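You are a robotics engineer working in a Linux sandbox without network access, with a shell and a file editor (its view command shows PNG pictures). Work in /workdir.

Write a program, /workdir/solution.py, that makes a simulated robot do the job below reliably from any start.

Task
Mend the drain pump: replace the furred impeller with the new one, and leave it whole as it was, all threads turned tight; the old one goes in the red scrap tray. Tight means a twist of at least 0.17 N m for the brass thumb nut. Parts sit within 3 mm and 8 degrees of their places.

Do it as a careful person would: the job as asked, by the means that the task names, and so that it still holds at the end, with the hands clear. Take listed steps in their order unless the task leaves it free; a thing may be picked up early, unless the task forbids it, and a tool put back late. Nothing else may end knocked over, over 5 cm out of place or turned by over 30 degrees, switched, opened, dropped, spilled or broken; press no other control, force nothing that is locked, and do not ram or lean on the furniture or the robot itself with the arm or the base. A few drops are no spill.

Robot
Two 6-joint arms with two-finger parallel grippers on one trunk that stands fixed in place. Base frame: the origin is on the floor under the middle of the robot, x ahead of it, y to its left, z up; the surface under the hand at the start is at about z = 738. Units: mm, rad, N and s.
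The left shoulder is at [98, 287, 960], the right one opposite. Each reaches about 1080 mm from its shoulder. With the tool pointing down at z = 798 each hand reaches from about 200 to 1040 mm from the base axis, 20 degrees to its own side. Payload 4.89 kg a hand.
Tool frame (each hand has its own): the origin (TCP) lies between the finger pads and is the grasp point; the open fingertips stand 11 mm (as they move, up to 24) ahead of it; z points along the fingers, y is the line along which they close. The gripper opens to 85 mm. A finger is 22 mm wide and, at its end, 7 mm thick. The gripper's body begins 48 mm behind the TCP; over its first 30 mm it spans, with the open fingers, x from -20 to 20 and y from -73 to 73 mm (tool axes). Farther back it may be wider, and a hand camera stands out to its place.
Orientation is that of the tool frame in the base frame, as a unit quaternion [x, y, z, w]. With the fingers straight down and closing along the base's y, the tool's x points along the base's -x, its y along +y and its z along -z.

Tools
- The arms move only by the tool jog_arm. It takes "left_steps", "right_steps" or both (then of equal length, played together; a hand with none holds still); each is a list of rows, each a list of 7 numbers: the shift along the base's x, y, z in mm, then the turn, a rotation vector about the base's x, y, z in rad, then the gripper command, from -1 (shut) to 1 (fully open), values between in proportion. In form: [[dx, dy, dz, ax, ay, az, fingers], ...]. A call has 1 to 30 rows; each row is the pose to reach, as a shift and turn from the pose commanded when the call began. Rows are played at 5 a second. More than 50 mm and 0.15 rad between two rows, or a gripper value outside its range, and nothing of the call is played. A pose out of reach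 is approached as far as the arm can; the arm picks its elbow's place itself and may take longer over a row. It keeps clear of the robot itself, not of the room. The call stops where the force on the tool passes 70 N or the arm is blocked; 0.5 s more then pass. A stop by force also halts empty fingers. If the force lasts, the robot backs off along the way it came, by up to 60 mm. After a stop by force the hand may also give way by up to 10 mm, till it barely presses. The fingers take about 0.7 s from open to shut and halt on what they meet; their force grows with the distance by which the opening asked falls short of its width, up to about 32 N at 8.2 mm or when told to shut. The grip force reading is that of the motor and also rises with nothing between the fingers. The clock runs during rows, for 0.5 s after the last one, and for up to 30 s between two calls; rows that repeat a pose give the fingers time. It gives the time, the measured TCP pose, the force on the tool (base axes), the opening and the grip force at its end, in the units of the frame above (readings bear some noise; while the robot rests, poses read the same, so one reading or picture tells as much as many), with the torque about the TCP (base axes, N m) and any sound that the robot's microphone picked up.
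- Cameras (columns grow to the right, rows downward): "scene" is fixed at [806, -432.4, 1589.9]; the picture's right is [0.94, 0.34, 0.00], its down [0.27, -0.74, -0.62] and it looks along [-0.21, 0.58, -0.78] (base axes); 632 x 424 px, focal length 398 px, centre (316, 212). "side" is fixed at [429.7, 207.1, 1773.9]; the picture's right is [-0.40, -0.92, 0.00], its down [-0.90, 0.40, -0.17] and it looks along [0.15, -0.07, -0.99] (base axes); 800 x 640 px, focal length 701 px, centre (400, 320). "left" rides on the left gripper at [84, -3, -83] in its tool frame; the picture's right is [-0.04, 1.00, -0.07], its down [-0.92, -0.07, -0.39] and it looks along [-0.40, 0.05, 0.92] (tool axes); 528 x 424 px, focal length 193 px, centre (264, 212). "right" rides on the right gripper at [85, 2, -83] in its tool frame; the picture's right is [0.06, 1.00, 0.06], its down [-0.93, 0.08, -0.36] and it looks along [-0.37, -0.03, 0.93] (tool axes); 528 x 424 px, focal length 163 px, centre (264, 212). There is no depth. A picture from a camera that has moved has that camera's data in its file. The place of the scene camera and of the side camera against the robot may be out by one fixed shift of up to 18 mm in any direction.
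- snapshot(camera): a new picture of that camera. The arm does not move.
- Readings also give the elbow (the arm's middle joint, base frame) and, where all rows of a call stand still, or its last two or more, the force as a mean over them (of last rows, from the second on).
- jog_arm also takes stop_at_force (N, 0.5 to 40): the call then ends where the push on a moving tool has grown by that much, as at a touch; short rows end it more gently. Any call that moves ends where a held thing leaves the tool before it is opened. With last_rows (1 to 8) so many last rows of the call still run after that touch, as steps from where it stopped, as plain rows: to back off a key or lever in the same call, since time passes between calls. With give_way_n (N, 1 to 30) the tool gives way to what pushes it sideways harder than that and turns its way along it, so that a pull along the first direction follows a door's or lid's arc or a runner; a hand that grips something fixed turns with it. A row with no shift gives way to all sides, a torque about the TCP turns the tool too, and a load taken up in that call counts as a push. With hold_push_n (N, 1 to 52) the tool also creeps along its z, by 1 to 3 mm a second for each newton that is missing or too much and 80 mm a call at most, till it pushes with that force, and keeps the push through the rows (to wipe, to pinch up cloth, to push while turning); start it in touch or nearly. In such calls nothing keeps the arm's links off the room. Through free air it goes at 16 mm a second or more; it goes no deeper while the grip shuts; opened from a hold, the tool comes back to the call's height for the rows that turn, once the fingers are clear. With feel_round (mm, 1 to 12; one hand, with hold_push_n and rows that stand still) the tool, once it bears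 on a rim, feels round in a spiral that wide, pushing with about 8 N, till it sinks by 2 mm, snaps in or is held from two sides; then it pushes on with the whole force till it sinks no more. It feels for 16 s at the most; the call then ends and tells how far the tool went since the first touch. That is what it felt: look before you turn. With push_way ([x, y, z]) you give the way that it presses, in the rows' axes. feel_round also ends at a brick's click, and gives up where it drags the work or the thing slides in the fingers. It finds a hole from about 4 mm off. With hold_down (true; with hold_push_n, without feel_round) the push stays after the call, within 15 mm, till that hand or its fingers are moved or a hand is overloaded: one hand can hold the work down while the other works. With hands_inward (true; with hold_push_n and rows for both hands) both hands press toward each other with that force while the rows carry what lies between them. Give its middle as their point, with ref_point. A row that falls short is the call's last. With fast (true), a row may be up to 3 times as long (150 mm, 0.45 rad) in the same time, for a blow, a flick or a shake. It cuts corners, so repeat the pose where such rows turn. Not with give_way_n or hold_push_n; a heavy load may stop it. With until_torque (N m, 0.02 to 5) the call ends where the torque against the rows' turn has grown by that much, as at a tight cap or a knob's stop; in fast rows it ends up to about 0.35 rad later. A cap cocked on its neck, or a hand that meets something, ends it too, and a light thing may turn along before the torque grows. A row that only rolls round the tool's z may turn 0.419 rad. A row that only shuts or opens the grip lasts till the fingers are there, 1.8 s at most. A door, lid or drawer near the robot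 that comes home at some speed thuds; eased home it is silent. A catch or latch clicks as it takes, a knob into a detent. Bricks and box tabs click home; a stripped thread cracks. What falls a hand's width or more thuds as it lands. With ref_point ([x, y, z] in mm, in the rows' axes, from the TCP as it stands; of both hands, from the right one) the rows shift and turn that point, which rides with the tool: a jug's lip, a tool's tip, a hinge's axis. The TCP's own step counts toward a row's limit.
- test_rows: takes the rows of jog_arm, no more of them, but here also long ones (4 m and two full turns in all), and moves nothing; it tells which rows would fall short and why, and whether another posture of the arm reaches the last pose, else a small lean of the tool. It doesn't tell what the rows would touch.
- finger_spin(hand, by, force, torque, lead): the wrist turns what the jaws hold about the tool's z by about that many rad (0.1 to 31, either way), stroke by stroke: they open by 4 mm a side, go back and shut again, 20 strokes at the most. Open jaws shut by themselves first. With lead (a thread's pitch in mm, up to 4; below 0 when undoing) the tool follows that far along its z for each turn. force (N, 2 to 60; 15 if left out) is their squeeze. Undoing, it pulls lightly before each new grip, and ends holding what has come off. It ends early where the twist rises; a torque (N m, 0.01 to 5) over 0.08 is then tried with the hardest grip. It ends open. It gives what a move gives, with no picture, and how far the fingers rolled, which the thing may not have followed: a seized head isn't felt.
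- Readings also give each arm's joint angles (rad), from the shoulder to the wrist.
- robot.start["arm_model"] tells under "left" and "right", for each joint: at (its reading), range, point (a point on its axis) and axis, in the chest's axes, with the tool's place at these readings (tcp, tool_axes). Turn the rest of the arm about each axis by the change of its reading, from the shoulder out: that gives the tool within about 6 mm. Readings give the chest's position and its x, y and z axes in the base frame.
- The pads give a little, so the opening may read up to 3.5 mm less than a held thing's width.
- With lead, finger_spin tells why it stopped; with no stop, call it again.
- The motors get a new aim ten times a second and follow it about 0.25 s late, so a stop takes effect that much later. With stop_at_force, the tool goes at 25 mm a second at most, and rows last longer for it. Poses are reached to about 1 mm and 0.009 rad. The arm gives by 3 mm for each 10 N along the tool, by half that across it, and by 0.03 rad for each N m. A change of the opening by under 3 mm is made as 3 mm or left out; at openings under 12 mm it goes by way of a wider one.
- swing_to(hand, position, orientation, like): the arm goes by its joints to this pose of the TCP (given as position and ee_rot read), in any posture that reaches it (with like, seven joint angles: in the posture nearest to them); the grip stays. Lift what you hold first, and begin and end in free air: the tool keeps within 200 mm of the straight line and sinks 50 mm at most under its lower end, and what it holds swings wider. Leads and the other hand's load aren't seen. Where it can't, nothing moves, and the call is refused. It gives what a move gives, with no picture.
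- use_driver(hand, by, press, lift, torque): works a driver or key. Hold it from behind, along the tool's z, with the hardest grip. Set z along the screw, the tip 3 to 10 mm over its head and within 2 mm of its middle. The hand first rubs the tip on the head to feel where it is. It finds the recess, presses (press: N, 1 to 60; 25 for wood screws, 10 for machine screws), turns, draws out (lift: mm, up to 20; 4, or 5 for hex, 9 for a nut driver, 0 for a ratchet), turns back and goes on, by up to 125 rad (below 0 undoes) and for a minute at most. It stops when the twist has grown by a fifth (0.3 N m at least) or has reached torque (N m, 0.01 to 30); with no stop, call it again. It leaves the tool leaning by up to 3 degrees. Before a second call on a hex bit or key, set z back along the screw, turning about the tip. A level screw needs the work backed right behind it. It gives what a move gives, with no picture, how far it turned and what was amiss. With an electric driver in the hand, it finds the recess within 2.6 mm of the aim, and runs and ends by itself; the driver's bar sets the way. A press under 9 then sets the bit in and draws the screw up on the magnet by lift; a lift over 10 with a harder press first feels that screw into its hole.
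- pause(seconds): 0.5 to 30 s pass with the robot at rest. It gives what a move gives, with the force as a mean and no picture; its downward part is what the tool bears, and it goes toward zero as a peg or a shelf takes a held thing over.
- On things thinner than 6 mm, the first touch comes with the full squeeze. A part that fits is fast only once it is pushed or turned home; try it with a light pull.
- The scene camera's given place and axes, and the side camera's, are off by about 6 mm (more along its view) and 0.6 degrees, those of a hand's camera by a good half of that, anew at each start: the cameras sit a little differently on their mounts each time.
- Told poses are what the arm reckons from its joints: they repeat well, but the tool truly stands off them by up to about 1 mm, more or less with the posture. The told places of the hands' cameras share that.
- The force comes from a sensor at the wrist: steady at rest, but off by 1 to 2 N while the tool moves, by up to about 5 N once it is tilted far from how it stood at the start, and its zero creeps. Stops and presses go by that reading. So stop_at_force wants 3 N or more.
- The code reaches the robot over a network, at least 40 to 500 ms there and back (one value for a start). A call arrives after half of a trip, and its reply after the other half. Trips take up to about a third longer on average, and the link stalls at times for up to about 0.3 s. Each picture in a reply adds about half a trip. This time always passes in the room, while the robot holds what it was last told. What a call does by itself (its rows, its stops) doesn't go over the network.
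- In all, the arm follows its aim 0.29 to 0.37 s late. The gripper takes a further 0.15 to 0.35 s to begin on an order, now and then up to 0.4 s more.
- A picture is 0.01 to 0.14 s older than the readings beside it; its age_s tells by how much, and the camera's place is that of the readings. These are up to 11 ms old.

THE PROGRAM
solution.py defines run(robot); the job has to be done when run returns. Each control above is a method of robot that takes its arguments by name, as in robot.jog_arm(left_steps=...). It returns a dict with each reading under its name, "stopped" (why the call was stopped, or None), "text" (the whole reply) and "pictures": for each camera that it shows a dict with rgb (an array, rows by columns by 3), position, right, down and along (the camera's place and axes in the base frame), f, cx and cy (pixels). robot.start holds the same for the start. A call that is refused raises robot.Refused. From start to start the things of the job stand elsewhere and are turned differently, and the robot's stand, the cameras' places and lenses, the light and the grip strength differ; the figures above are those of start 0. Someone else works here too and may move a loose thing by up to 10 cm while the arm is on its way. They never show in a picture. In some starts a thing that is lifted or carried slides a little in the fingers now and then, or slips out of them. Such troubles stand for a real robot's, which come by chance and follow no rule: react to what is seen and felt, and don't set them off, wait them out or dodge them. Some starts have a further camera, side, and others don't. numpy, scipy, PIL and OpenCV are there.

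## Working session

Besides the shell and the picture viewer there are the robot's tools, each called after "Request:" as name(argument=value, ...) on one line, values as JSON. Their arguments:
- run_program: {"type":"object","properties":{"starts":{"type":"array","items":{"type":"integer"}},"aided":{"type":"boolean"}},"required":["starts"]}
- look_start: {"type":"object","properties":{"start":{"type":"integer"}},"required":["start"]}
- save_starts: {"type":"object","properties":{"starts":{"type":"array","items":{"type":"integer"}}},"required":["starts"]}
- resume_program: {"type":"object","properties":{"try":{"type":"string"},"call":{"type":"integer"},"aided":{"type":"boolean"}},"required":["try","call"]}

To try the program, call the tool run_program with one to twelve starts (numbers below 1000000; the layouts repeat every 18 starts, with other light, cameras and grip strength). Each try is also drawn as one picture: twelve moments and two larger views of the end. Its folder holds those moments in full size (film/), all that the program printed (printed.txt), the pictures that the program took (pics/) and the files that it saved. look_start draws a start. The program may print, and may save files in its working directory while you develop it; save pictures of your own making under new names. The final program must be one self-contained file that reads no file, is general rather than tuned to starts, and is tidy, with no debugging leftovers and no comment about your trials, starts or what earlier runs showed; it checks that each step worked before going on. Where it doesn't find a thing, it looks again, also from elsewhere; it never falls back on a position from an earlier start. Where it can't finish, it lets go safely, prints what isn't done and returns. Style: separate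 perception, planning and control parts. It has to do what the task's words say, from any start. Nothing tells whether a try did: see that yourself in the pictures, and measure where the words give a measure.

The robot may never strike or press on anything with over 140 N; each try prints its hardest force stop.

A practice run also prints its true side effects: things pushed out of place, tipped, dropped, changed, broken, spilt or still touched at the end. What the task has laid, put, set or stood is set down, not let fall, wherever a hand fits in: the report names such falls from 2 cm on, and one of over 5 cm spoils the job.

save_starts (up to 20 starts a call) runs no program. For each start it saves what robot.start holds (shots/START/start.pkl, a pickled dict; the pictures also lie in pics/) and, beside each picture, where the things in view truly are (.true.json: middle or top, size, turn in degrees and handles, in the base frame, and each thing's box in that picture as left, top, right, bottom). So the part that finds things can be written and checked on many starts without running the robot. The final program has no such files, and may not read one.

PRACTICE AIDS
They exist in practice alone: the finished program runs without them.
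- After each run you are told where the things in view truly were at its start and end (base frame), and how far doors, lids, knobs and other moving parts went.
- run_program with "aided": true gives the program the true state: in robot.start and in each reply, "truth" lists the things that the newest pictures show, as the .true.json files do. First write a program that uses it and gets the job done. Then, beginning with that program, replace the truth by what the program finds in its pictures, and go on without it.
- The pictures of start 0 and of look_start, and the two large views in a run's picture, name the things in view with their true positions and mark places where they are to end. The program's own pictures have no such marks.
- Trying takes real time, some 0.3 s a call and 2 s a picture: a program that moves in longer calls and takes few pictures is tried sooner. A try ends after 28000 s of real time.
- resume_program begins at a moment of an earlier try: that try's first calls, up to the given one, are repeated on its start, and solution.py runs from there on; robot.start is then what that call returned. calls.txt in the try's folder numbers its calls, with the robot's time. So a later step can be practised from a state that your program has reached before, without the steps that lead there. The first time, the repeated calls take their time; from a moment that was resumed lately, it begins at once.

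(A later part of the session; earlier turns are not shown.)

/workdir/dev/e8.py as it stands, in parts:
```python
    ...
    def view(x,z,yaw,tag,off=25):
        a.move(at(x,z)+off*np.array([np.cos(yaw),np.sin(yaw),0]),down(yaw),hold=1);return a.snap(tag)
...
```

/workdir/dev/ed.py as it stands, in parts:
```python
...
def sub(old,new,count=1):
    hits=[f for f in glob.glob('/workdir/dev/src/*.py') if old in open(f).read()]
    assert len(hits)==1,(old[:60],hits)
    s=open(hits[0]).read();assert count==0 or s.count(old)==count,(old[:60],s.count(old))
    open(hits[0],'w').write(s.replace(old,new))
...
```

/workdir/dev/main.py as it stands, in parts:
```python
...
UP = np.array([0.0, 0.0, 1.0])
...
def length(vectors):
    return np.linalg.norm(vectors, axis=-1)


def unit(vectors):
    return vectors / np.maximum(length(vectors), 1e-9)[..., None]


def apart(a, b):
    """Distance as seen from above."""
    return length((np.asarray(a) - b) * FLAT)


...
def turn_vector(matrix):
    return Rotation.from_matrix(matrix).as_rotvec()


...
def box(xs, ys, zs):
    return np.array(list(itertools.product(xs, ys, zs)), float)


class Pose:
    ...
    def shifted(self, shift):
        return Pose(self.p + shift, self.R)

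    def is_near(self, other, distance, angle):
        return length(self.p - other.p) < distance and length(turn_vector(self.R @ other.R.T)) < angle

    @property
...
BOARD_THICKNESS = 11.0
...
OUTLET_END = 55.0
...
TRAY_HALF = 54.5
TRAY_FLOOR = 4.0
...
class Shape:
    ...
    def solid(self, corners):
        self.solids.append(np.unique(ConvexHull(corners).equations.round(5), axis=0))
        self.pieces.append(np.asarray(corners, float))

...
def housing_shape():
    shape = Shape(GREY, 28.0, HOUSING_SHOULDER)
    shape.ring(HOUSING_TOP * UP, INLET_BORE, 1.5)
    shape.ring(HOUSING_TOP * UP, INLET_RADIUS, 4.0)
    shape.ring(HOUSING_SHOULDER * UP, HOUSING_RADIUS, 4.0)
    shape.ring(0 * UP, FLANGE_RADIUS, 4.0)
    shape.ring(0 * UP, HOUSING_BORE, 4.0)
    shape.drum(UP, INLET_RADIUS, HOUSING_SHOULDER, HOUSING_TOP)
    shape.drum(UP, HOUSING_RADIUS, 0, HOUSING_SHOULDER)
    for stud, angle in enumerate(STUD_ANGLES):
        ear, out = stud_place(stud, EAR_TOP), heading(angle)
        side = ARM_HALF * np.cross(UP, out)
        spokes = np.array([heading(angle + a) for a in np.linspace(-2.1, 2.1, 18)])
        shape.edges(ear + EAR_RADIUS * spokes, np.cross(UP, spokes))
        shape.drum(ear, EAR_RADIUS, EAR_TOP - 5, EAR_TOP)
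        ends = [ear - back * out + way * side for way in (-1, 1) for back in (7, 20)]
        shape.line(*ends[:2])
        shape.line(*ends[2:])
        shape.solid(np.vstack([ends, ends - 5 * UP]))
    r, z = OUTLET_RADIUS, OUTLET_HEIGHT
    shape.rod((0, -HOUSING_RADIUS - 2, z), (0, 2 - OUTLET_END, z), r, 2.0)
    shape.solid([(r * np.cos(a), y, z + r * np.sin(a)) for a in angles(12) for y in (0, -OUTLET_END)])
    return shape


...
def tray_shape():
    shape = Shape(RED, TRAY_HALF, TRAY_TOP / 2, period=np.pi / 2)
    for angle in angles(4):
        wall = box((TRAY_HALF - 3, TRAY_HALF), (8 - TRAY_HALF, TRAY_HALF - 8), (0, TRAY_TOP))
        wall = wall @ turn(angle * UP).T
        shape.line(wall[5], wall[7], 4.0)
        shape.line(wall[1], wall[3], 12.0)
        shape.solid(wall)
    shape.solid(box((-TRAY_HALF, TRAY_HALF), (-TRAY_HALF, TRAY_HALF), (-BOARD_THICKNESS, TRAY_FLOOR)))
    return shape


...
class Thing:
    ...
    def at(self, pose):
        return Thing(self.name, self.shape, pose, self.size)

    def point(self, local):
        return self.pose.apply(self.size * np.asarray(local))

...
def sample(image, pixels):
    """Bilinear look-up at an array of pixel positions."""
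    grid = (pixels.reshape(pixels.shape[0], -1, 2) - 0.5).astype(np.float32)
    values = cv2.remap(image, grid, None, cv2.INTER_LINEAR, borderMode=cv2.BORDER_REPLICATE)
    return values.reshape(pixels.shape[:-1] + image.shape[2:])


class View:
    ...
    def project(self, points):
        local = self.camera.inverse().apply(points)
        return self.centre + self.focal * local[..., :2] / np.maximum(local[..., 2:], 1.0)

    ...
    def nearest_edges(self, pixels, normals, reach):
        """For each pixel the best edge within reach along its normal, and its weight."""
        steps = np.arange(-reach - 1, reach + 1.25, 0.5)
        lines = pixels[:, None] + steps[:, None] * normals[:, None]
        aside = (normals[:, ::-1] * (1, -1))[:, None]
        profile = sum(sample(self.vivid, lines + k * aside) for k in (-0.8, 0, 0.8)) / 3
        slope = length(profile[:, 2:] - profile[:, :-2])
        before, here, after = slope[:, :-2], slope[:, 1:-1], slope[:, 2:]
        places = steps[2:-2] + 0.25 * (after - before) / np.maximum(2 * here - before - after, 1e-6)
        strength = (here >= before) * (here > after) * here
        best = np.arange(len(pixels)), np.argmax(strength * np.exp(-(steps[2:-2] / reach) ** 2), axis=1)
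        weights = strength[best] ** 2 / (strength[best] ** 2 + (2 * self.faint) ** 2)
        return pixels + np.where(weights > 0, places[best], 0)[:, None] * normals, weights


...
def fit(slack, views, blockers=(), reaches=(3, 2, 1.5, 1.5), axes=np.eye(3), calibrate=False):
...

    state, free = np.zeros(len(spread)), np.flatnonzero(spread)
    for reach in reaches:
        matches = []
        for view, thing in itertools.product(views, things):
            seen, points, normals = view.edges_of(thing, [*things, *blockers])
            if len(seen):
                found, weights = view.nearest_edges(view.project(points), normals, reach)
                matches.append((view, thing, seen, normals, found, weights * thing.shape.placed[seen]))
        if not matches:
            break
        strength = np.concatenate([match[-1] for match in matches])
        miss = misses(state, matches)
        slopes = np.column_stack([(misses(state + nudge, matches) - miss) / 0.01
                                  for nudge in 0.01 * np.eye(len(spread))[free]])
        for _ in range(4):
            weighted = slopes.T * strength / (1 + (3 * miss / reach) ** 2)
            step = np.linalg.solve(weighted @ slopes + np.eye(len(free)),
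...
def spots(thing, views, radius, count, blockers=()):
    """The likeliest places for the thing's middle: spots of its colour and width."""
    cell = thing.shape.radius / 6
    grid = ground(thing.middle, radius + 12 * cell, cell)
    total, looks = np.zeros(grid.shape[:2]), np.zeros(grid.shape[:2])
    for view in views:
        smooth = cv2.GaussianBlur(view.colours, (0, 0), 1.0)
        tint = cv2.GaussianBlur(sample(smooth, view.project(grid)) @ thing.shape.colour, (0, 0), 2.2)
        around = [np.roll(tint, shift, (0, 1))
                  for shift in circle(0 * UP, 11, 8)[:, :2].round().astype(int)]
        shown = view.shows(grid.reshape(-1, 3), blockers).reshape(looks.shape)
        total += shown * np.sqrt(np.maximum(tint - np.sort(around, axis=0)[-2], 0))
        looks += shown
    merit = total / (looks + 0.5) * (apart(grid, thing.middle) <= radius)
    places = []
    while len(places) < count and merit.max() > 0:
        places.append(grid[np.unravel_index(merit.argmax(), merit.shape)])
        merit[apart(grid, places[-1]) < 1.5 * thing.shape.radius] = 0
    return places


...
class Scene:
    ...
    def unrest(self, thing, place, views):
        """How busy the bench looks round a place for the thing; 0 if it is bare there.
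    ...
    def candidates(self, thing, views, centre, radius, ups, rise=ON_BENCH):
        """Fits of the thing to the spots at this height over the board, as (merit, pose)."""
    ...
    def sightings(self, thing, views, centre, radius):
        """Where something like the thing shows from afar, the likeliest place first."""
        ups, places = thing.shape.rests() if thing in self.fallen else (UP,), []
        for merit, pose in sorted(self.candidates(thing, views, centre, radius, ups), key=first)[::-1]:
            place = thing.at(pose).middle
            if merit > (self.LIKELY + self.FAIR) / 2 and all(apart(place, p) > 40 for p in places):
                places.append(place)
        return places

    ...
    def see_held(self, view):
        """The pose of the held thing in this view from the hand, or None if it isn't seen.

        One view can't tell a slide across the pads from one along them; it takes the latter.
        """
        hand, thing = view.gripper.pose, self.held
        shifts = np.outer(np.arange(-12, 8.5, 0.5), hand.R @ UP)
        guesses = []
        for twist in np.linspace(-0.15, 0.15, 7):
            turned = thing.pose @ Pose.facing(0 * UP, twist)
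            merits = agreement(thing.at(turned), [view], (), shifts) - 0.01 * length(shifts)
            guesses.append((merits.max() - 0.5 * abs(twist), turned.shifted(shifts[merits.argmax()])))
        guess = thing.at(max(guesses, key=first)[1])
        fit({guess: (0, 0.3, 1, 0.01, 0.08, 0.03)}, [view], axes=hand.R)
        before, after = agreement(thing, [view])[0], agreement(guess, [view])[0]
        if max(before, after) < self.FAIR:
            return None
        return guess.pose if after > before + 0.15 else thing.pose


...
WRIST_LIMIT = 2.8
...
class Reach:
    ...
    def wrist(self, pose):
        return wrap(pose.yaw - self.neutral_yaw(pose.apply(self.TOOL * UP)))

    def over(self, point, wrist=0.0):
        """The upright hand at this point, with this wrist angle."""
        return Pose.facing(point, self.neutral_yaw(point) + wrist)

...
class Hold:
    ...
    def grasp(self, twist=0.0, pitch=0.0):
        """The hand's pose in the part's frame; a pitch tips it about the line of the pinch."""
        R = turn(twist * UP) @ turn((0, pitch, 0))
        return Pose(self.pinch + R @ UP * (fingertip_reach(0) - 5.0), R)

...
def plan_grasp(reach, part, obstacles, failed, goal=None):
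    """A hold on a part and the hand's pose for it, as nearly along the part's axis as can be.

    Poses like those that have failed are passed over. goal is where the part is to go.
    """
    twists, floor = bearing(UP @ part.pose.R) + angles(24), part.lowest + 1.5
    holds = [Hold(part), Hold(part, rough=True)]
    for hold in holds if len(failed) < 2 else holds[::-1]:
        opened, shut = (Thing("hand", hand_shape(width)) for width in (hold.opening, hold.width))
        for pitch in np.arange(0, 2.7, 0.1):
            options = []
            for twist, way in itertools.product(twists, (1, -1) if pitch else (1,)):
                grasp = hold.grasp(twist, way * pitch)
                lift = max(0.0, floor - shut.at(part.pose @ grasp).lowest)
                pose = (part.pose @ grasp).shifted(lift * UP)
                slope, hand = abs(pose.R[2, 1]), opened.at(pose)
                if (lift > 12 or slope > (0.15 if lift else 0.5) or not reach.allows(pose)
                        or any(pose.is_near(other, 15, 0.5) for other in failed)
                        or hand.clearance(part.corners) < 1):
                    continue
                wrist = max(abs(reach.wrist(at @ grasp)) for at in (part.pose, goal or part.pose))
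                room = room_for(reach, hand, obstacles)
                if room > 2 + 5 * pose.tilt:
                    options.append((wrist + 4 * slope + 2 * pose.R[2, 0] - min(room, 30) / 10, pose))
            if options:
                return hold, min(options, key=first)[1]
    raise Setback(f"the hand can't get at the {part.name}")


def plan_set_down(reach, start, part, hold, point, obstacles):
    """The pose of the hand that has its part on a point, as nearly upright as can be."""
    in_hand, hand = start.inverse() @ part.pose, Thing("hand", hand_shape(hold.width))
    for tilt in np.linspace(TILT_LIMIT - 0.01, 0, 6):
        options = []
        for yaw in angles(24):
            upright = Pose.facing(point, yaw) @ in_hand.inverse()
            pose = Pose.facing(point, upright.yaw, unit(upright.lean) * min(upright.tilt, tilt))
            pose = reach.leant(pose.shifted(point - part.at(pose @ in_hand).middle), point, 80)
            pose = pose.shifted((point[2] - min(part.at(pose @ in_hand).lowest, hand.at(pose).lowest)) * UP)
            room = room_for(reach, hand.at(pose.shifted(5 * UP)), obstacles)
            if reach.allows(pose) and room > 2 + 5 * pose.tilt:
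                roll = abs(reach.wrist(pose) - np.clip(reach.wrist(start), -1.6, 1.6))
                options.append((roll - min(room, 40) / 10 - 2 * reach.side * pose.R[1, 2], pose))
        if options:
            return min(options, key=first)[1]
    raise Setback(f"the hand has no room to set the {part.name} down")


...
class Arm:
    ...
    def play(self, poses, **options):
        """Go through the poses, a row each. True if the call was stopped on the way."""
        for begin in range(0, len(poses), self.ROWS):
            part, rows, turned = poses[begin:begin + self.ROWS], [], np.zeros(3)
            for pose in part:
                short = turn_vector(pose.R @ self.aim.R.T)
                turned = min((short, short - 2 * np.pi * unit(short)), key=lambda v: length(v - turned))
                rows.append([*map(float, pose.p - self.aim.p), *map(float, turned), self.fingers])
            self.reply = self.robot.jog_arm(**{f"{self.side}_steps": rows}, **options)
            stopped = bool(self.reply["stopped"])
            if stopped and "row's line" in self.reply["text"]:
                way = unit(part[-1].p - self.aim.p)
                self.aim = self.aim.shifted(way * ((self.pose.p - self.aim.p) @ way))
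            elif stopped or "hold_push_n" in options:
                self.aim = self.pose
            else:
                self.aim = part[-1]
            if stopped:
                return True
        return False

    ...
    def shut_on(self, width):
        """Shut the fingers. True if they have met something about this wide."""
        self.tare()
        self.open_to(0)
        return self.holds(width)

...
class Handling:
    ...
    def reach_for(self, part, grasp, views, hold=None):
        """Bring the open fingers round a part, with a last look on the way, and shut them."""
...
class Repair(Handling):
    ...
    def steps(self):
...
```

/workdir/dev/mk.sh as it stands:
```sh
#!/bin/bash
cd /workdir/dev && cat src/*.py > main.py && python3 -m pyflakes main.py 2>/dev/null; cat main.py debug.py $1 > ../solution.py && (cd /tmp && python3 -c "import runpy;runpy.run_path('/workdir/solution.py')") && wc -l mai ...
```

```bash
cd /workdir/dev && head -c 29000 src/f_job.py
```

```text
# ======================================================================================
# The job
# ======================================================================================

TIGHT = 0.17
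BENCH_MIDDLE = np.array([680.0, 0.0, 0.0])
BENCH_RADIUS = 560.0
LOOKOUTS = np.array([(680, -60, 0), (680, 220, 0), (560, 480, 0), (460, 120, 0)], float)
HIGH_UP = 140.0
BOTH_SIDES = (-1.0, 1.0)
ALL_ROUND = (-2.2, -0.75, 0.75, 2.2)


class Handling:
    """Looking for things, taking them and putting them down, with one hand helping the other."""

    def __init__(self, robot):
        self.robot, self.scene = robot, Scene()
        self.hand, self.helper = Arm(robot, "left"), Arm(robot, "right")
        self.hold = self.in_hand = None
        self.failed_grasps = []
        self.steadying = False
        self.pump_views = []

    # ----- getting about

    def cruise_height(self):
        hang = fingertip_reach(0)
        if self.scene.held:
            hang = max(hang, -self.scene.held.at(self.in_hand).lowest)
        return self.scene.skyline + 14 + hang

    def go(self, *waypoints, **options):
        try:
            self.hand.go(*waypoints, **options)
        finally:
            self.check_hold()

    def travel(self, goal, opening=None, wary=False):
        """Take the hand up, across and down to a pose; if wary, it feels its way down."""
        hand, reach = self.hand, self.hand.reach
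        height = max(self.cruise_height() + 30 * max(hand.aim.tilt, goal.tilt), goal.p[2])
        up = reach.drawn_in(Pose(at_height(hand.aim.p, max(height, hand.aim.p[2])), hand.aim.R))
        across = reach.drawn_in(Pose(at_height(goal.p, height), goal.R))
        if up.p[2] > hand.aim.p[2] + 1:
            self.go(up, step=25)
        route = [across]
        if max(up.tilt, across.tilt) < 0.02 and abs(reach.wrist(across) - reach.wrist(up)) > 1.2:
            route.insert(0, reach.over(up.p, reach.wrist(across)))
        if length(goal.p - across.p) > 0.01 and not wary:
            route.append(goal)
        self.go(*route, opening=opening)
        if wary and hand.feel(goal.p - hand.aim.p, step=5, force=6):
            raise Setback("something is in the hand's way")

    def withdraw(self, arm):
        """Take an empty hand up and to its own side."""
        rest = arm.reach.over(at_height(arm.reach.base + (360, 130 * arm.reach.side, 0), 1090))
        lifted = Pose(at_height(arm.aim.p, max(arm.aim.p[2], self.scene.skyline + 90)), arm.aim.R)
        arm.go(arm.reach.drawn_in(lifted), rest)

    # ----- looking

    def look_around(self, point, wrists=BOTH_SIDES, above=0.0):
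        """Views from over a point, with the camera swung to its different sides."""
        reach, views = self.hand.reach, []
        place = reach.drawn_in(Pose(at_height(point, self.cruise_height() + above))).p
        for wrist in sorted(wrists, reverse=bool(reach.wrist(self.hand.aim) > 0)):
            move = self.go if views else self.travel
            move(reach.over(place, wrist), opening=None if self.scene.held else 70)
            views.append(self.look())
        return views

    def look(self):
        view = self.hand.look()
        if self.scene.held:
            for corners in self.scene.held.at(self.in_hand).pieces():
                view.gripper.shape.solid(corners)
        return view

    def overviews(self, near):
        """Views from high over the bench, place after place, beginning near a point."""
        for place in sorted(LOOKOUTS * (1, self.hand.reach.side, 1), key=lambda p: apart(p, near)):
            yield place, self.look_around(place, above=HIGH_UP)

    def likely_places(self, thing):
        """Where to look for a thing, and how far round.

        That is where it last was, then wherever something is like it, then on the pump.
        """
        scene = self.scene
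        if thing.pose is not None:
            yield thing.pose.p, 160
        self.stop_steadying()
        for lookout, views in self.overviews(BENCH_MIDDLE if thing.pose is None else thing.pose.p):
            for place in scene.sightings(thing, views, lookout, 330):
                if apart(place, self.helper.pose.p) > 200:
                    yield place, 50
        yield scene.motor.pose.p, 130

    def look_closely(self, part, views):
        """Views of a part from all round, and from low down if it lies in the clear."""
        scene = self.scene
        self.stop_steadying()
        clear = apart(part.middle, scene.motor.pose.p) > 140 and not scene.unrest(part, part.middle, views)
        above = max(part.corners[:, 2].max() + 10 - scene.skyline, -70.0) if clear else 0.0
        return self.look_around(part.middle, ALL_ROUND, above)

    def locate(self, thing):
        """Find a loose thing and measure it from right above. Gives the views."""
        scene = self.scene
        for place, radius in self.likely_places(thing):
            views = self.look_around(place)
            if not scene.find(thing, views, place, radius):
                continue
            if thing in scene.fallen:
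                views = self.look_closely(thing, views)
            elif apart(thing.middle, place) > 40:
                views = self.look_around(thing.middle)
            else:
                return views
            if scene.find(thing, views, thing.middle, 30):
                return views
        if thing is not scene.tray:
            scene.fallen.add(thing)
        raise Setback(f"the {thing.name} can't be found")

    def locate_pump(self):
        motor, above = self.scene.motor, 0.0
        for _ in range(4):
            place = motor.pose.p
            self.pump_views = self.look_around(place, above=above)
            found = self.scene.track_pump(self.pump_views, place, 160 + above)
            if found and not above and apart(motor.pose.p, place) < 40:
                return
            above = 0.0 if found else HIGH_UP
        raise Setback("the pump can't be found")

    def touch(self, top, opening):
        """Feel with the fingertips for the height of a top that has been seen."""
        hand, tips = self.hand, fingertip_reach(0)
        self.travel(hand.reach.over(top + (tips + 12) * UP), opening)
        touched = hand.feel(-24 * UP, step=1, force=5)
        height = hand.pose.p[2] - tips
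        hand.go(hand.aim.shifted(12 * UP))
        if not touched or abs(height - top[2]) > 10:
            raise Setback("the pump is not where it was seen")
        return height

    # ----- holding

    def take(self, part):
        """Note that the shut fingers now carry this part."""
        self.scene.held, self.in_hand = part, self.hand.pose.inverse() @ part.pose
        self.in_hand.p[1] -= self.in_hand.apply(self.hold.pinch)[1]
        self.scene.fallen.discard(part)
        if part in self.scene.fitted:
            self.scene.fitted.remove(part)

    def check_hold(self):
        """Keep the held part's pose up to date, and notice if it has gone."""
        part = self.scene.held
        if part:
            part.pose = self.hand.pose @ self.in_hand
            if self.hand.opening < 0.3 * self.hold.width:
                self.scene.held = None
                self.scene.fallen.add(part)
                part.pose = self.scene.guess(part, part.pose.p).pose
                raise Setback(f"the {part.name} slipped out of the fingers")

    def check_grasp(self, view=None):
        """Look how the part sits in the fingers. True if it sits straight and deep enough."""
        seen = self.scene.see_held(view or self.hand.look())
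        if seen is None:
            return False
        self.scene.held.pose, self.in_hand = seen, self.hand.pose.inverse() @ seen
        return self.hold.is_true(self.in_hand)

    def reach_for(self, part, grasp, views, hold=None):
        """Bring the open fingers round a part, with a last look on the way, and shut them."""
        hand, self.hold = self.hand, hold or Hold(part)
        offset = grasp.p - part.middle
        self.travel(grasp @ Pose(25 * UP), self.hold.opening, wary=part in self.scene.fallen)
        if not self.scene.confirm(part, [*views, self.look()]):
            raise Setback(f"the {part.name} is no longer where it was seen")
        grasp = Pose(part.middle + offset, grasp.R)
        hand.go(grasp @ Pose(22 * UP))
        if hand.feel(grasp.p - hand.aim.p, step=3, force=5) and length(grasp.p - hand.pose.p) > 2.5:
            raise Setback(f"the fingers met something on their way to the {part.name}")
        hand.rest()
        if not (hand.shut_on(self.hold.width) or self.hold.rough and hand.opening > self.hold.width / 2):
            raise Setback(f"the fingers missed the {part.name}")

    def pick_up(self, part, views, goal=None):
        scene, hand = self.scene, self.hand
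        if apart(part.middle, self.helper.pose.p) < 180:
            self.stop_steadying()
        hold, grasp = plan_grasp(hand.reach, part, scene.others(part), self.failed_grasps, goal)
        try:
            self.reach_for(part, grasp, views, hold)
        except Setback:
            self.failed_grasps.append(grasp)
            scene.fallen.add(part)
            raise
        self.failed_grasps.clear()
        self.take(part)
        self.go(hand.aim.shifted(25 * UP), step=10)

    def fetch(self, part, goal=None):
        """End with a loose part sitting straight in the fingers, taking it anew if need be."""
        for _ in range(6):
            if self.scene.held is not part:
                self.pick_up(part, self.locate(part), goal)
            if self.check_grasp():
                return
            self.park()
        raise Setback(f"the {part.name} won't sit straight in the fingers")

    def put_aside(self, part):
        """End with a loose part standing upright on the bench, clear of the pump."""
        for _ in range(6):
            if self.scene.held is not part:
                views = self.locate(part)
                if part.pose.tilt < 0.15 and apart(part.middle, self.scene.motor.pose.p) > 130:
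                    return self.scene.fallen.discard(part)
                self.pick_up(part, views)
            self.park()
        raise Setback(f"the {part.name} won't stand on the bench")

    def release(self):
        """Open the fingers a little and draw them off the part."""
        self.scene.held = None
        self.hand.open_to(max(self.hold.opening if self.hold else 0, self.hand.opening + 8))
        self.hand.go(self.hand.aim @ Pose(25 * UP), step=10)

    def lower(self, depth, step=1.5):
        """Lower the held part by so much, or until it touches. True on a touch."""
        touched = self.hand.feel(-depth * UP, step)
        self.check_hold()
        return touched

    def set_down(self, point):
        part, hand = self.scene.held, self.hand
        goal = plan_set_down(hand.reach, hand.pose, part, self.hold, point, self.scene.others(part))
        self.travel(goal.shifted(45 * UP))
        if self.lower(33, step=5):
            raise Setback(f"something lies where the {part.name} was to go")
        if not self.lower(20 + BOARD_THICKNESS):
            raise Setback(f"there is nothing under the {part.name} to set it on")
        if not self.hold.is_true(self.in_hand):
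            self.scene.fallen.add(part)
        self.release()

    def bare_spot(self, part, margin=35.0):
        scene, reach = self.scene, self.hand.reach
        wish = scene.motor.pose.p + (-30, 190 * reach.side, 0)
        return plan_parking(reach, scene, part, wish, margin, self.look_around(wish))

    def park(self):
        """Set the held part down where it has room to topple, as it may."""
        part = self.scene.held
        self.set_down(self.bare_spot(part, margin=60.0))
        self.scene.fallen.add(part)

    # ----- the helping hand

    def steady(self, plan, force):
        """Hold the pump down with the other hand."""
        helper, self.steadying = self.helper, True
        pose, opening = plan(helper.reach, self.scene.motor)
        helper.go((pose @ Pose(110 * UP)).shifted(70 * UP), (pose @ Pose(30 * UP)).shifted(10 * UP),
                  opening=opening)
        blocked = helper.feel(pose.p + 5 * UP - helper.aim.p, step=5, force=8)
        helper.tare()
        if blocked or not helper.feel(-14 * UP, force=5):
            raise Setback("the other hand did not meet the pump where it was seen")
        helper.hold_down(force)
        if helper.push < force / 2:
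            raise Setback("the other hand could not hold the pump down")

    def stop_steadying(self):
        if self.steadying:
            self.helper.lift_off()
            self.helper.go(self.helper.aim @ Pose(90 * UP))
            self.withdraw(self.helper)
            self.steadying = False


class Repair(Handling):
    """The steps of the job. Each looks afresh, so that it can be taken again after a setback."""

    def __init__(self, robot):
        super().__init__(robot)
        self.pump_shift = np.zeros(3)
        self.rim = None
        self.last_wrist = {}

    def steps(self):
        nuts = list(enumerate(self.scene.nuts, 1))
        return [("find the pump", self.survey),
                ("measure the pump's height", self.touch_pump),
                ("find the scrap tray", self.locate, self.scene.tray),
                ("find the new impeller", self.locate, self.scene.new),
                ("bring the pump within reach", self.draw_pump_in),
                *((f"take off thumb nut {i}", self.take_off, n, self.unscrew) for i, n in nuts),
                ("take off the housing", self.take_off, self.scene.housing, self.lift_housing),
                ("take off the furred impeller", self.remove_old),
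                ("fit the new impeller", self.fit_new),
                ("refit the housing", self.fit_housing),
                *((f"start thumb nut {i}", self.start_nut, n) for i, n in nuts),
                *((f"screw down thumb nut {i}", self.run_down, n) for i, n in nuts),
                ("tighten the thumb nuts", self.tighten),
                ("put the pump back in its place", self.return_pump),
                ("check the pump", self.inspect),
                ("leave the furred impeller in the scrap tray", self.scrap_old)]

    # ----- getting ready

    def survey(self):
        scene, start = self.scene, self.robot.start
        given = [self.hand.view_from(start), self.helper.view_from(start),
                 View(start["pictures"]["scene"])]
        self.withdraw(self.helper)
        for place, views in itertools.chain([(BENCH_MIDDLE, given)], self.overviews(BENCH_MIDDLE)):
            if not scene.sight_pump(views, place, BENCH_RADIUS):
                continue
            centre = scene.motor.pose.p
            if apart(centre, self.helper.reach.base) < apart(centre, self.hand.reach.base) - 80:
                self.hand, self.helper = self.helper, self.hand
                self.withdraw(self.helper)
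            high = self.look_around(centre, (-0.8, 0.8), above=100)
            if not scene.sight_pump(high, centre, 160):
                continue
            self.pump_views = self.look_around(scene.motor.pose.p, ALL_ROUND, above=10)
            if scene.calibrate(high + self.pump_views):
                return
        raise Setback("the pump can't be found")

    def touch_rim(self):
        """The height of the fitted housing's inlet, as felt."""
        housing = self.scene.housing
        return self.touch(housing.point(HOUSING_TOP * UP), 19 * housing.size)

    def touch_pump(self):
        """Make seen heights and felt ones agree."""
        scene = self.scene
        self.locate_pump()
        error = self.touch_rim() - scene.housing.point(HOUSING_TOP * UP)[2]
        self.hand.camera_error[2] += error
        scene.put_pump(scene.motor.pose.shifted(error * UP))
        self.locate_pump()

    def carry_pump(self, shift):
        """Move the closed pump by its inlet, barely off the board."""
        scene, hand = self.scene, self.hand
        self.stop_steadying()
        self.locate_pump()
        before = scene.motor.pose.p
        grip = scene.housing.pose.p + Hold(scene.housing).grasp().p
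        self.reach_for(scene.housing, hand.reach.over(grip), self.pump_views)
        if not (hand.shift(10 * UP) or hand.shift(shift, step=5)):
            hand.shift(-10 * UP)
        self.release()
        scene.put_pump(scene.motor.pose.shifted((hand.pose.p - grip) * FLAT))
        self.locate_pump()
        self.pump_shift += scene.motor.pose.p - before

    def draw_pump_in(self):
        reach, motor = self.hand.reach, self.scene.motor
        for _ in range(3):
            far = at_height(motor.pose.p - 55 * reach.inward(motor.pose.p), self.cruise_height())
            if reach.excess(Pose(far)) < 0:
                return
            self.carry_pump((reach.excess(Pose(far)) + 10) * reach.inward(far))
        raise Setback("the pump is out of reach")

    def return_pump(self):
        self.stop_steadying()
        if length(self.pump_shift) > 10:
            self.carry_pump(-self.pump_shift)
        if length(self.pump_shift) > 10:
            raise Setback("the pump did not come along")

    def steady_base(self):
        self.locate_pump()
        if not self.steadying:
            self.draw_pump_in()
            self.steady(plan_corner_hold, 25)
            self.locate_pump()

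    # ----- taking it apart

    def grip_fitted_nut(self, nut, wrist):
        grasp = self.hand.reach.over(nut.pose.p + Hold(nut).grasp().p, wrist)
        self.reach_for(nut, grasp, self.pump_views)

    def regrip(self, nut, wrist, place):
        hand, hold = self.hand, Hold(nut)
        hand.open_to(hold.opening)
        hand.go(hand.reach.over(place, hand.reach.wrist(hand.aim)), hand.reach.over(place, wrist))
        if not hand.shut_on(hold.width):
            raise Setback("the fingers missed the thumb nut")

    def is_fast(self):
        """Pull lightly on what the fingers hold. True if it stays where it is."""
        self.hand.shift(2.5 * UP)
        return self.hand.push < -2.2

    def unscrew(self, nut):
        hand, rise = self.hand, THREAD_PITCH * WRIST_LIMIT / np.pi
        self.steady_base()
        self.grip_fitted_nut(nut, -WRIST_LIMIT)
        place, in_hand = hand.aim.p, hand.pose.inverse() @ nut.pose
        for stroke in range(16):
            if stroke:
                self.regrip(nut, -WRIST_LIMIT, place + min(stroke * rise, 6) * UP)
            hand.roll_to(WRIST_LIMIT, rise)
            if not self.is_fast() and not self.is_fast():
                nut.pose = hand.pose @ in_hand
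                self.take(nut)
                return self.go(hand.aim.shifted(12 * UP), step=4)
        raise Setback("the thumb nut does not come off")

    def lift_housing(self, housing):
        hand = self.hand
        self.locate_pump()
        self.reach_for(housing, hand.reach.over(housing.pose.p + Hold(housing).grasp().p),
                       self.pump_views)
        self.take(housing)
        hand.shift(8 * UP)
        if hand.push < -6:
            hand.shift(-8 * UP)
            self.leave_fitted(housing)
            raise Setback("the housing does not lift off")
        self.go(hand.aim.shifted(25 * UP), step=4)

    def take_off(self, part, undo):
        """Undo a part from the pump and stand it on the bench."""
        if part in self.scene.fitted:
            spot = self.bare_spot(part)
            undo(part)
            self.set_down(spot)
        self.put_aside(part)

    def pull_old(self):
        scene, hand, old = self.scene, self.hand, self.scene.old
        self.stop_steadying()
        old.pose = scene.seat(old)
        self.locate_pump()
        straddle, _ = plan_straddle(self.helper.reach, scene.motor)
        grasp = Pose.facing(scene.seat(old).p + Hold(old).grasp().p, bearing(straddle.R[:, 2]))
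        grasp = hand.reach.over(grasp.p, np.clip(hand.reach.wrist(grasp), -WRIST_LIMIT, WRIST_LIMIT))
        self.reach_for(old, grasp, self.pump_views)
        start, in_hand = hand.pose.p[2], hand.pose.inverse() @ old.pose
        self.steady(plan_straddle, 50)
        while hand.push < -7 or hand.pose.p[2] < start + 12:
            if hand.push < -54 or hand.aim.p[2] > start + 45:
                hand.shift((start - hand.aim.p[2]) * UP)
                raise Setback("the furred impeller does not come off")
            hand.shift(5 * UP, step=1)
            if not hand.holds(Hold(old).width):
                raise Setback("the fingers slid off the furred impeller")
        old.pose = hand.pose @ in_hand
        self.take(old)
        self.go(hand.aim.shifted(15 * UP), step=4)
        self.check_grasp()
        self.stop_steadying()

    def in_tray(self):
        scene, old, tray = self.scene, self.scene.old, self.scene.tray
        views = self.locate(tray)
        bottom = tray.point(TRAY_FLOOR * UP)
        return (scene.find(old, views, bottom, TRAY_HALF, bottom[2] - scene.floor)
                and abs(tray.local(old.middle)[:2]).max() < TRAY_HALF - DISC_RADIUS / 2)

    def scrap_old(self):
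        scene = self.scene
        if scene.held is not scene.old:
            if self.in_tray():
                return
            self.pick_up(scene.old, self.locate(scene.old))
        self.locate(scene.tray)
        bottom = scene.tray.point(TRAY_FLOOR * UP)
        self.set_down(bottom + 8 * self.hand.reach.inward(bottom))
        if not self.in_tray():
            raise Setback("the furred impeller is not in the tray")

    def remove_old(self):
        """Pull it off and scrap it. If scrapping fails, the last step comes back to that."""
        if self.scene.old in self.scene.fitted:
            self.pull_old()
        if not self.attempt(self.scrap_old) and self.scene.held:
            self.park()

    # ----- putting it together

    def over_seat(self, part, height):
        """The hand's pose that has its part so high above its seat."""
        seat, reach = self.scene.seat(part).shifted(height * UP), self.hand.reach
        if part.shape is NUT:
            R = reach.over(seat.p, WRIST_LIMIT).R
            return Pose(seat.p - R @ self.in_hand.p, R)
        easy = reach.neutral_yaw(seat.p) + self.in_hand.yaw
        yaw = easy + wrap(seat.yaw - easy, part.shape.period)
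        return Pose.facing(seat.p, yaw) @ self.in_hand.inverse()

    def thread_on(self, part, tips, within):
        """Lower the held part over the shaft or the studs, to within so much of its seat.

        tips is how far above its seat it first meets them. If it does not slide on, places
        close by are tried.
        """
        scene, hand = self.scene, self.hand
        above = self.over_seat(part, 0)
        self.travel(Pose(at_height(above.p, self.cruise_height()), above.R))
        view = hand.look()
        if not self.check_grasp(view):
            raise Setback(f"the {part.name} has slid in the fingers")
        if not scene.pump_in_place(view):
            self.locate_pump()
        self.travel(self.over_seat(part, tips + 10))
        for aside in (0 * UP, *circle(0 * UP, 0.9, 6), *circle(0 * UP, 1.8, 9)):
            self.go(self.over_seat(part, tips + 3).shifted(aside), step=4)
            hand.tare()
            for _ in range(2):
                self.lower(scene.gap(part) + 4, step=1.2)
                if scene.gap(part) <= within:
                    return
        self.go(hand.aim.shifted(20 * UP), step=4)
        self.park()
        raise Setback(f"the {part.name} does not go on")

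    def leave_fitted(self, part):
        self.check_hold()
        self.scene.fitted.append(part)
        self.scene.held = None

    def is_seated(self, part, views, within):
        seat = self.scene.seat(part)
        return (self.scene.confirm(part, views) and length(part.pose.p - seat.p) < within
                and (part.shape is not HOUSING or abs(wrap(part.pose.yaw - seat.yaw)) < 0.1))

    def check_seated(self, part):
        self.locate_pump()
        if not self.is_seated(part, self.pump_views, 2.5):
            self.scene.fitted.remove(part)
            raise Setback(f"the {part.name} is not in its seat")

    def fit_new(self):
        hand, new = self.hand, self.scene.new
        if new not in self.scene.fitted:
            self.locate_pump()
            self.fetch(new)
            self.thread_on(new, tips=22, within=8)
            for force in (58, 66):
                hand.press(force)
                if self.is_fast():
                    break
            hand.press(25)
            self.leave_fitted(new)
            self.release()
        self.check_seated(new)

    def fit_housing(self):
        hand, housing = self.hand, self.scene.housing
        if housing not in self.scene.fitted:
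            self.locate_pump()
            self.fetch(housing, self.scene.seat(housing))
            self.thread_on(housing, tips=28, within=4)
            hand.press(10)
            self.leave_fitted(housing)
            self.release()
        self.check_seated(housing)
        self.rim = self.touch_rim()

    def start_nut(self, nut):
        """Set a nut on its stud and turn it until the thread has caught."""
        hand = self.hand
        if nut in self.scene.fitted:
            return
        self.steady_base()
        self.fetch(nut)
        if not self.steadying:
            self.steady_base()
        self.thread_on(nut, tips=(STUD_TOP - NUT_SEAT) * nut.size, within=9)
        place = hand.pose.p
        for stroke in range(3):
            if stroke:
                hand.shift(-1.5 * UP)
                self.regrip(nut, WRIST_LIMIT, place)
            hand.shift(-1.5 * UP)
            hand.roll_to(-WRIST_LIMIT, -0.7, until_torque=0.15)
            hand.shift(1.5 * UP)
            if self.is_fast():
                hand.shift(-2.5 * UP)
                self.leave_fitted(nut)
                return self.release()
        self.go(hand.aim.shifted(15 * UP), step=4)
        raise Setback("the thumb nut's thread does not catch")

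    def run_down(self, nut):
        """Screw a nut down to just short of the housing; one alone would pull it askew."""
        hand, lead = self.hand, THREAD_PITCH * nut.size / (2 * np.pi)
        for _ in range(6):
            self.steady_base()
            gap = self.touch(nut.point(NUT_TOP * UP), 0) - self.rim + NUT_UNDER_RIM * nut.size
            angle = min(0.85 * gap, gap - 0.38) / lead
            if angle < 0.4:
                return
            strokes = int(angle / (2 * WRIST_LIMIT)) + 1
            swing = angle / strokes
            nut.pose = Pose(at_height(nut.pose.p, self.scene.seat(nut).p[2] + gap))
            self.grip_fitted_nut(nut, swing / 2)
            for stroke in range(strokes):
                if stroke:
                    self.regrip(nut, swing / 2, hand.aim.p)
                snug = hand.roll_to(-swing / 2, -lead * swing, until_torque=0.2)
                nut.pose = nut.pose.shifted(-lead * swing * UP)
                if snug:
                    break
            self.release()
            if gap < 1.5:
                return
        raise Setback("the thumb nut does not run down")

    def twist_up(self, nut):
        """Turn a nut on a little, stopping once the wrist measures twice the twist asked for.

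        The fingers take it as they last left it. Gives the angle that they turned.
        """
        hand, angle = self.hand, 0.0
        wrist = wrap(self.last_wrist.get(nut, 2.0) - 0.6, np.pi) + 0.6
        self.grip_fitted_nut(nut, wrist)
        while hand.twist < 2 * TIGHT and angle < 0.85:
            angle += 0.15 if angle > 0.08 and abs(hand.twist) < TIGHT / 2 else 0.05
            hand.roll_to(wrist - angle)
        self.last_wrist[nut] = wrist - angle
        self.release()
        return angle

    def tighten(self):
        """Tighten the nuts in turn, round after round, until none of them yields any more."""
        for _ in range(16):
            self.steady_base()
            if max([self.twist_up(nut) for nut in self.scene.nuts]) < 0.27:
                return
        raise Setback("the thumb nuts don't get tight")

    def inspect(self):
        self.locate_pump()
        for part in self.scene.outer_parts():
            if not self.is_seated(part, self.pump_views, 2.5):
                raise Setback(f"the {part.name} is not in its seat")

    # ----- seeing it through

    def recover(self):
        """After a setback, free the hands from whatever they are not meant to carry."""
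        if self.scene.held is None:
            self.release()
        self.stop_steadying()

    def attempt(self, action, *arguments):
        for _ in range(8):
            try:
                action(*arguments)
                return True
            except (Setback, self.robot.Refused) as setback:
                print(f"setback: {setback}")
                self.quietly(self.recover)
        return False

    def quietly(self, action, *arguments):
        try:
            action(*arguments)
        except (Setback, self.robot.Refused) as setback:
            print(f"setback: {setback}")
```

```bash
cd /workdir/dev && tail -c +29001 src/f_job.py
```

```text
    def run(self):
        steps = self.steps()
        while steps and self.attempt(*steps[0][1:]):
            steps.pop(0)
        if self.scene.held:
            self.attempt(self.park)
        self.quietly(self.stop_steadying)
        self.attempt(self.withdraw, self.hand)
        if steps:
            print("not done: " + "; ".join(step[0] for step in steps))
        else:
            print("done: new impeller fitted, pump closed and tight, old impeller in the tray")


def run(robot):
    Repair(robot).run()
```

```bash
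cd /workdir/dev && cat ed.py && cp -r src src_024pre && cat > e_reflow.py <<'EOF'
from ed import *
sub('''        return length(self.p - other.p) < distance and length(turn_vector(self.R @ other.R.T)) < angle
''','''        turned = length(turn_vector(self.R @ other.R.T))
        return length(self.p - other.p) < distance and turned < angle
''')
sub('''    shape.solid([(r * np.cos(a), y, z + r * np.sin(a)) for a in angles(12) for y in (0, -OUTLET_END)])
''','''    shape.solid([(r * np.cos(a), y, z + r * np.sin(a))
                 for a in angles(12) for y in (0, -OUTLET_END)])
''')
sub('''    shape.solid(box((-TRAY_HALF, TRAY_HALF), (-TRAY_HALF, TRAY_HALF), (-BOARD_THICKNESS, TRAY_FLOOR)))
''','''    span = (-TRAY_HALF, TRAY_HALF)
    shape.solid(box(span, span, (-BOARD_THICKNESS, TRAY_FLOOR)))
''')
sub('''        best = np.arange(len(pixels)), np.argmax(strength * np.exp(-(steps[2:-2] / reach) ** 2), axis=1)
''','''        nearness = np.exp(-(steps[2:-2] / reach) ** 2)
        best = np.arange(len(pixels)), np.argmax(strength * nearness, axis=1)
''')
sub('''                matches.append((view, thing, seen, normals, found, weights * thing.shape.placed[seen]))
''','''                weights = weights * thing.shape.placed[seen]
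                matches.append((view, thing, seen, normals, found, weights))
''')
sub('''        tint = cv2.GaussianBlur(sample(smooth, view.project(grid)) @ thing.shape.colour, (0, 0), 2.2)
''','''        tint = sample(smooth, view.project(grid)) @ thing.shape.colour
        tint = cv2.GaussianBlur(tint, (0, 0), 2.2)
''')
sub('''        for merit, pose in sorted(self.candidates(thing, views, centre, radius, ups), key=first)[::-1]:
''','''        fits = self.candidates(thing, views, centre, radius, ups)
        for merit, pose in sorted(fits, key=first)[::-1]:
''')
sub('''            guesses.append((merits.max() - 0.5 * abs(twist), turned.shifted(shifts[merits.argmax()])))
''','''            best = turned.shifted(shifts[merits.argmax()])
            guesses.append((merits.max() - 0.5 * abs(twist), best))
''')
sub('''                    options.append((wrist + 4 * slope + 2 * pose.R[2, 0] - min(room, 30) / 10, pose))
''','''                    cost = wrist + 4 * slope + 2 * pose.R[2, 0] - min(room, 30) / 10
                    options.append((cost, pose))
''')
sub('''            pose = pose.shifted((point[2] - min(part.at(pose @ in_hand).lowest, hand.at(pose).lowest)) * UP)
''','''            lowest = min(part.at(pose @ in_hand).lowest, hand.at(pose).lowest)
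            pose = pose.shifted((point[2] - lowest) * UP)
''')
sub('''                turned = min((short, short - 2 * np.pi * unit(short)), key=lambda v: length(v - turned))
''','''                ways = short, short - 2 * np.pi * unit(short)
                turned = min(ways, key=lambda way: length(way - turned))
''')
sub('''        clear = apart(part.middle, scene.motor.pose.p) > 140 and not scene.unrest(part, part.middle, views)
''','''        clear = (apart(part.middle, scene.motor.pose.p) > 140
                 and not scene.unrest(part, part.middle, views))
''')
sub('''        if not (hand.shut_on(self.hold.width) or self.hold.rough and hand.opening > self.hold.width / 2):
''','''        width = self.hold.width
        if not (hand.shut_on(width) or self.hold.rough and hand.opening > width / 2):
''')
sub('''        grasp = hand.reach.over(grasp.p, np.clip(hand.reach.wrist(grasp), -WRIST_LIMIT, WRIST_LIMIT))
        self.reach_for(old, grasp, self.pump_views)
''','''        wrist = np.clip(hand.reach.wrist(grasp), -WRIST_LIMIT, WRIST_LIMIT)
        self.reach_for(old, hand.reach.over(grasp.p, wrist), self.pump_views)
''')
EOF
python3 e_reflow.py && ./mk.sh && cp main.py ../solution.py && awk 'length>100{print FILENAME":"FNR": "$0}' ../solution.py; grep -n -B3 '^# =====' ../solution.py | head -80; grep -n -i -E 'truth|debug|open\(|pickle|trial|start [0-9]' ../solution.py
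```

```text
import glob
def sub(old,new,count=1):
    hits=[f for f in glob.glob('/workdir/dev/src/*.py') if old in open(f).read()]
    assert len(hits)==1,(old[:60],hits)
    s=open(hits[0]).read();assert count==0 or s.count(old)==count,(old[:60],s.count(old))
    open(hits[0],'w').write(s.replace(old,new))
def block(start,end,new):
    hits=[f for f in glob.glob('/workdir/dev/src/*.py') if start in open(f).read()]
    assert len(hits)==1,(start,hits)
    s=open(hits[0]).read();i=s.index(start);j=s.index(end,i+len(start)) if end else len(s)
    open(hits[0],'w').write(s[:i]+new+s[j:])
1994 main.py
17-    """A step did not work out; it may be tried again."""
18-
19-
20:# ======================================================================================
21-# Geometry
22:# ======================================================================================
--
125-        return bearing(turn(-self.lean) @ self.R[:, 0])
126-
127-
128:# ======================================================================================
129-# Models: nominal sizes, each in its thing's own frame with the origin under its middle.
130-# The pump's parts share one size factor, which is measured.
131:# ======================================================================================
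--
482-        return self.size * self.shape.clearance(self.local(points))
483-
484-
485:# ======================================================================================
486-# Perception: colour spots suggest where a thing is; fitting its edges tells exactly.
487:# ======================================================================================
--
941-        return guess.pose if after > before + 0.15 else thing.pose
942-
943-
944:# ======================================================================================
945-# Planning: what an arm can reach, how to take a thing, where to put it, where to hold.
946:# ======================================================================================
--
1140-    pose = slanted(motor.point(PLATE_TOP * UP) + 14 * heading(way), way, 1.0, np.pi)
1141-    return pose @ Pose((11, 0, fingertip_reach(opening))), opening
1142-
1143:# ======================================================================================
1144-# Control
1145:# ======================================================================================
--
1296-        return -4.5 < self.opening - width < 3.5
1297-
1298-
1299:# ======================================================================================
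1300-# The job
1301:# ======================================================================================
```

```bash
cd /workdir/dev && echo >> src/d_planning.py && ./mk.sh && cp main.py ../solution.py && sed -n 1138,1148p ../solution.py && tail -5 ../solution.py && python3 -m pycodestyle --max-line-length=100 ../solution.py 2>&1 | head; cp -r src src_024; md5sum main.py ../solution.py
```

```text
1995 main.py
    way = easy + off - np.clip(off, -0.15, 0.15)
    opening = 2 * DISC_RADIUS * motor.size + 11
    pose = slanted(motor.point(PLATE_TOP * UP) + 14 * heading(way), way, 1.0, np.pi)
    return pose @ Pose((11, 0, fingertip_reach(opening))), opening


# ======================================================================================
# Control
# ======================================================================================

TURNED_OVER = np.diag([-1.0, 1.0, -1.0])
            print("done: new impeller fitted, pump closed and tight, old impeller in the tray")


def run(robot):
    Repair(robot).run()
python3.13: No module named pycodestyle
579a7be488994175b554b649e7a44730  main.py
579a7be488994175b554b649e7a44730  ../solution.py
```

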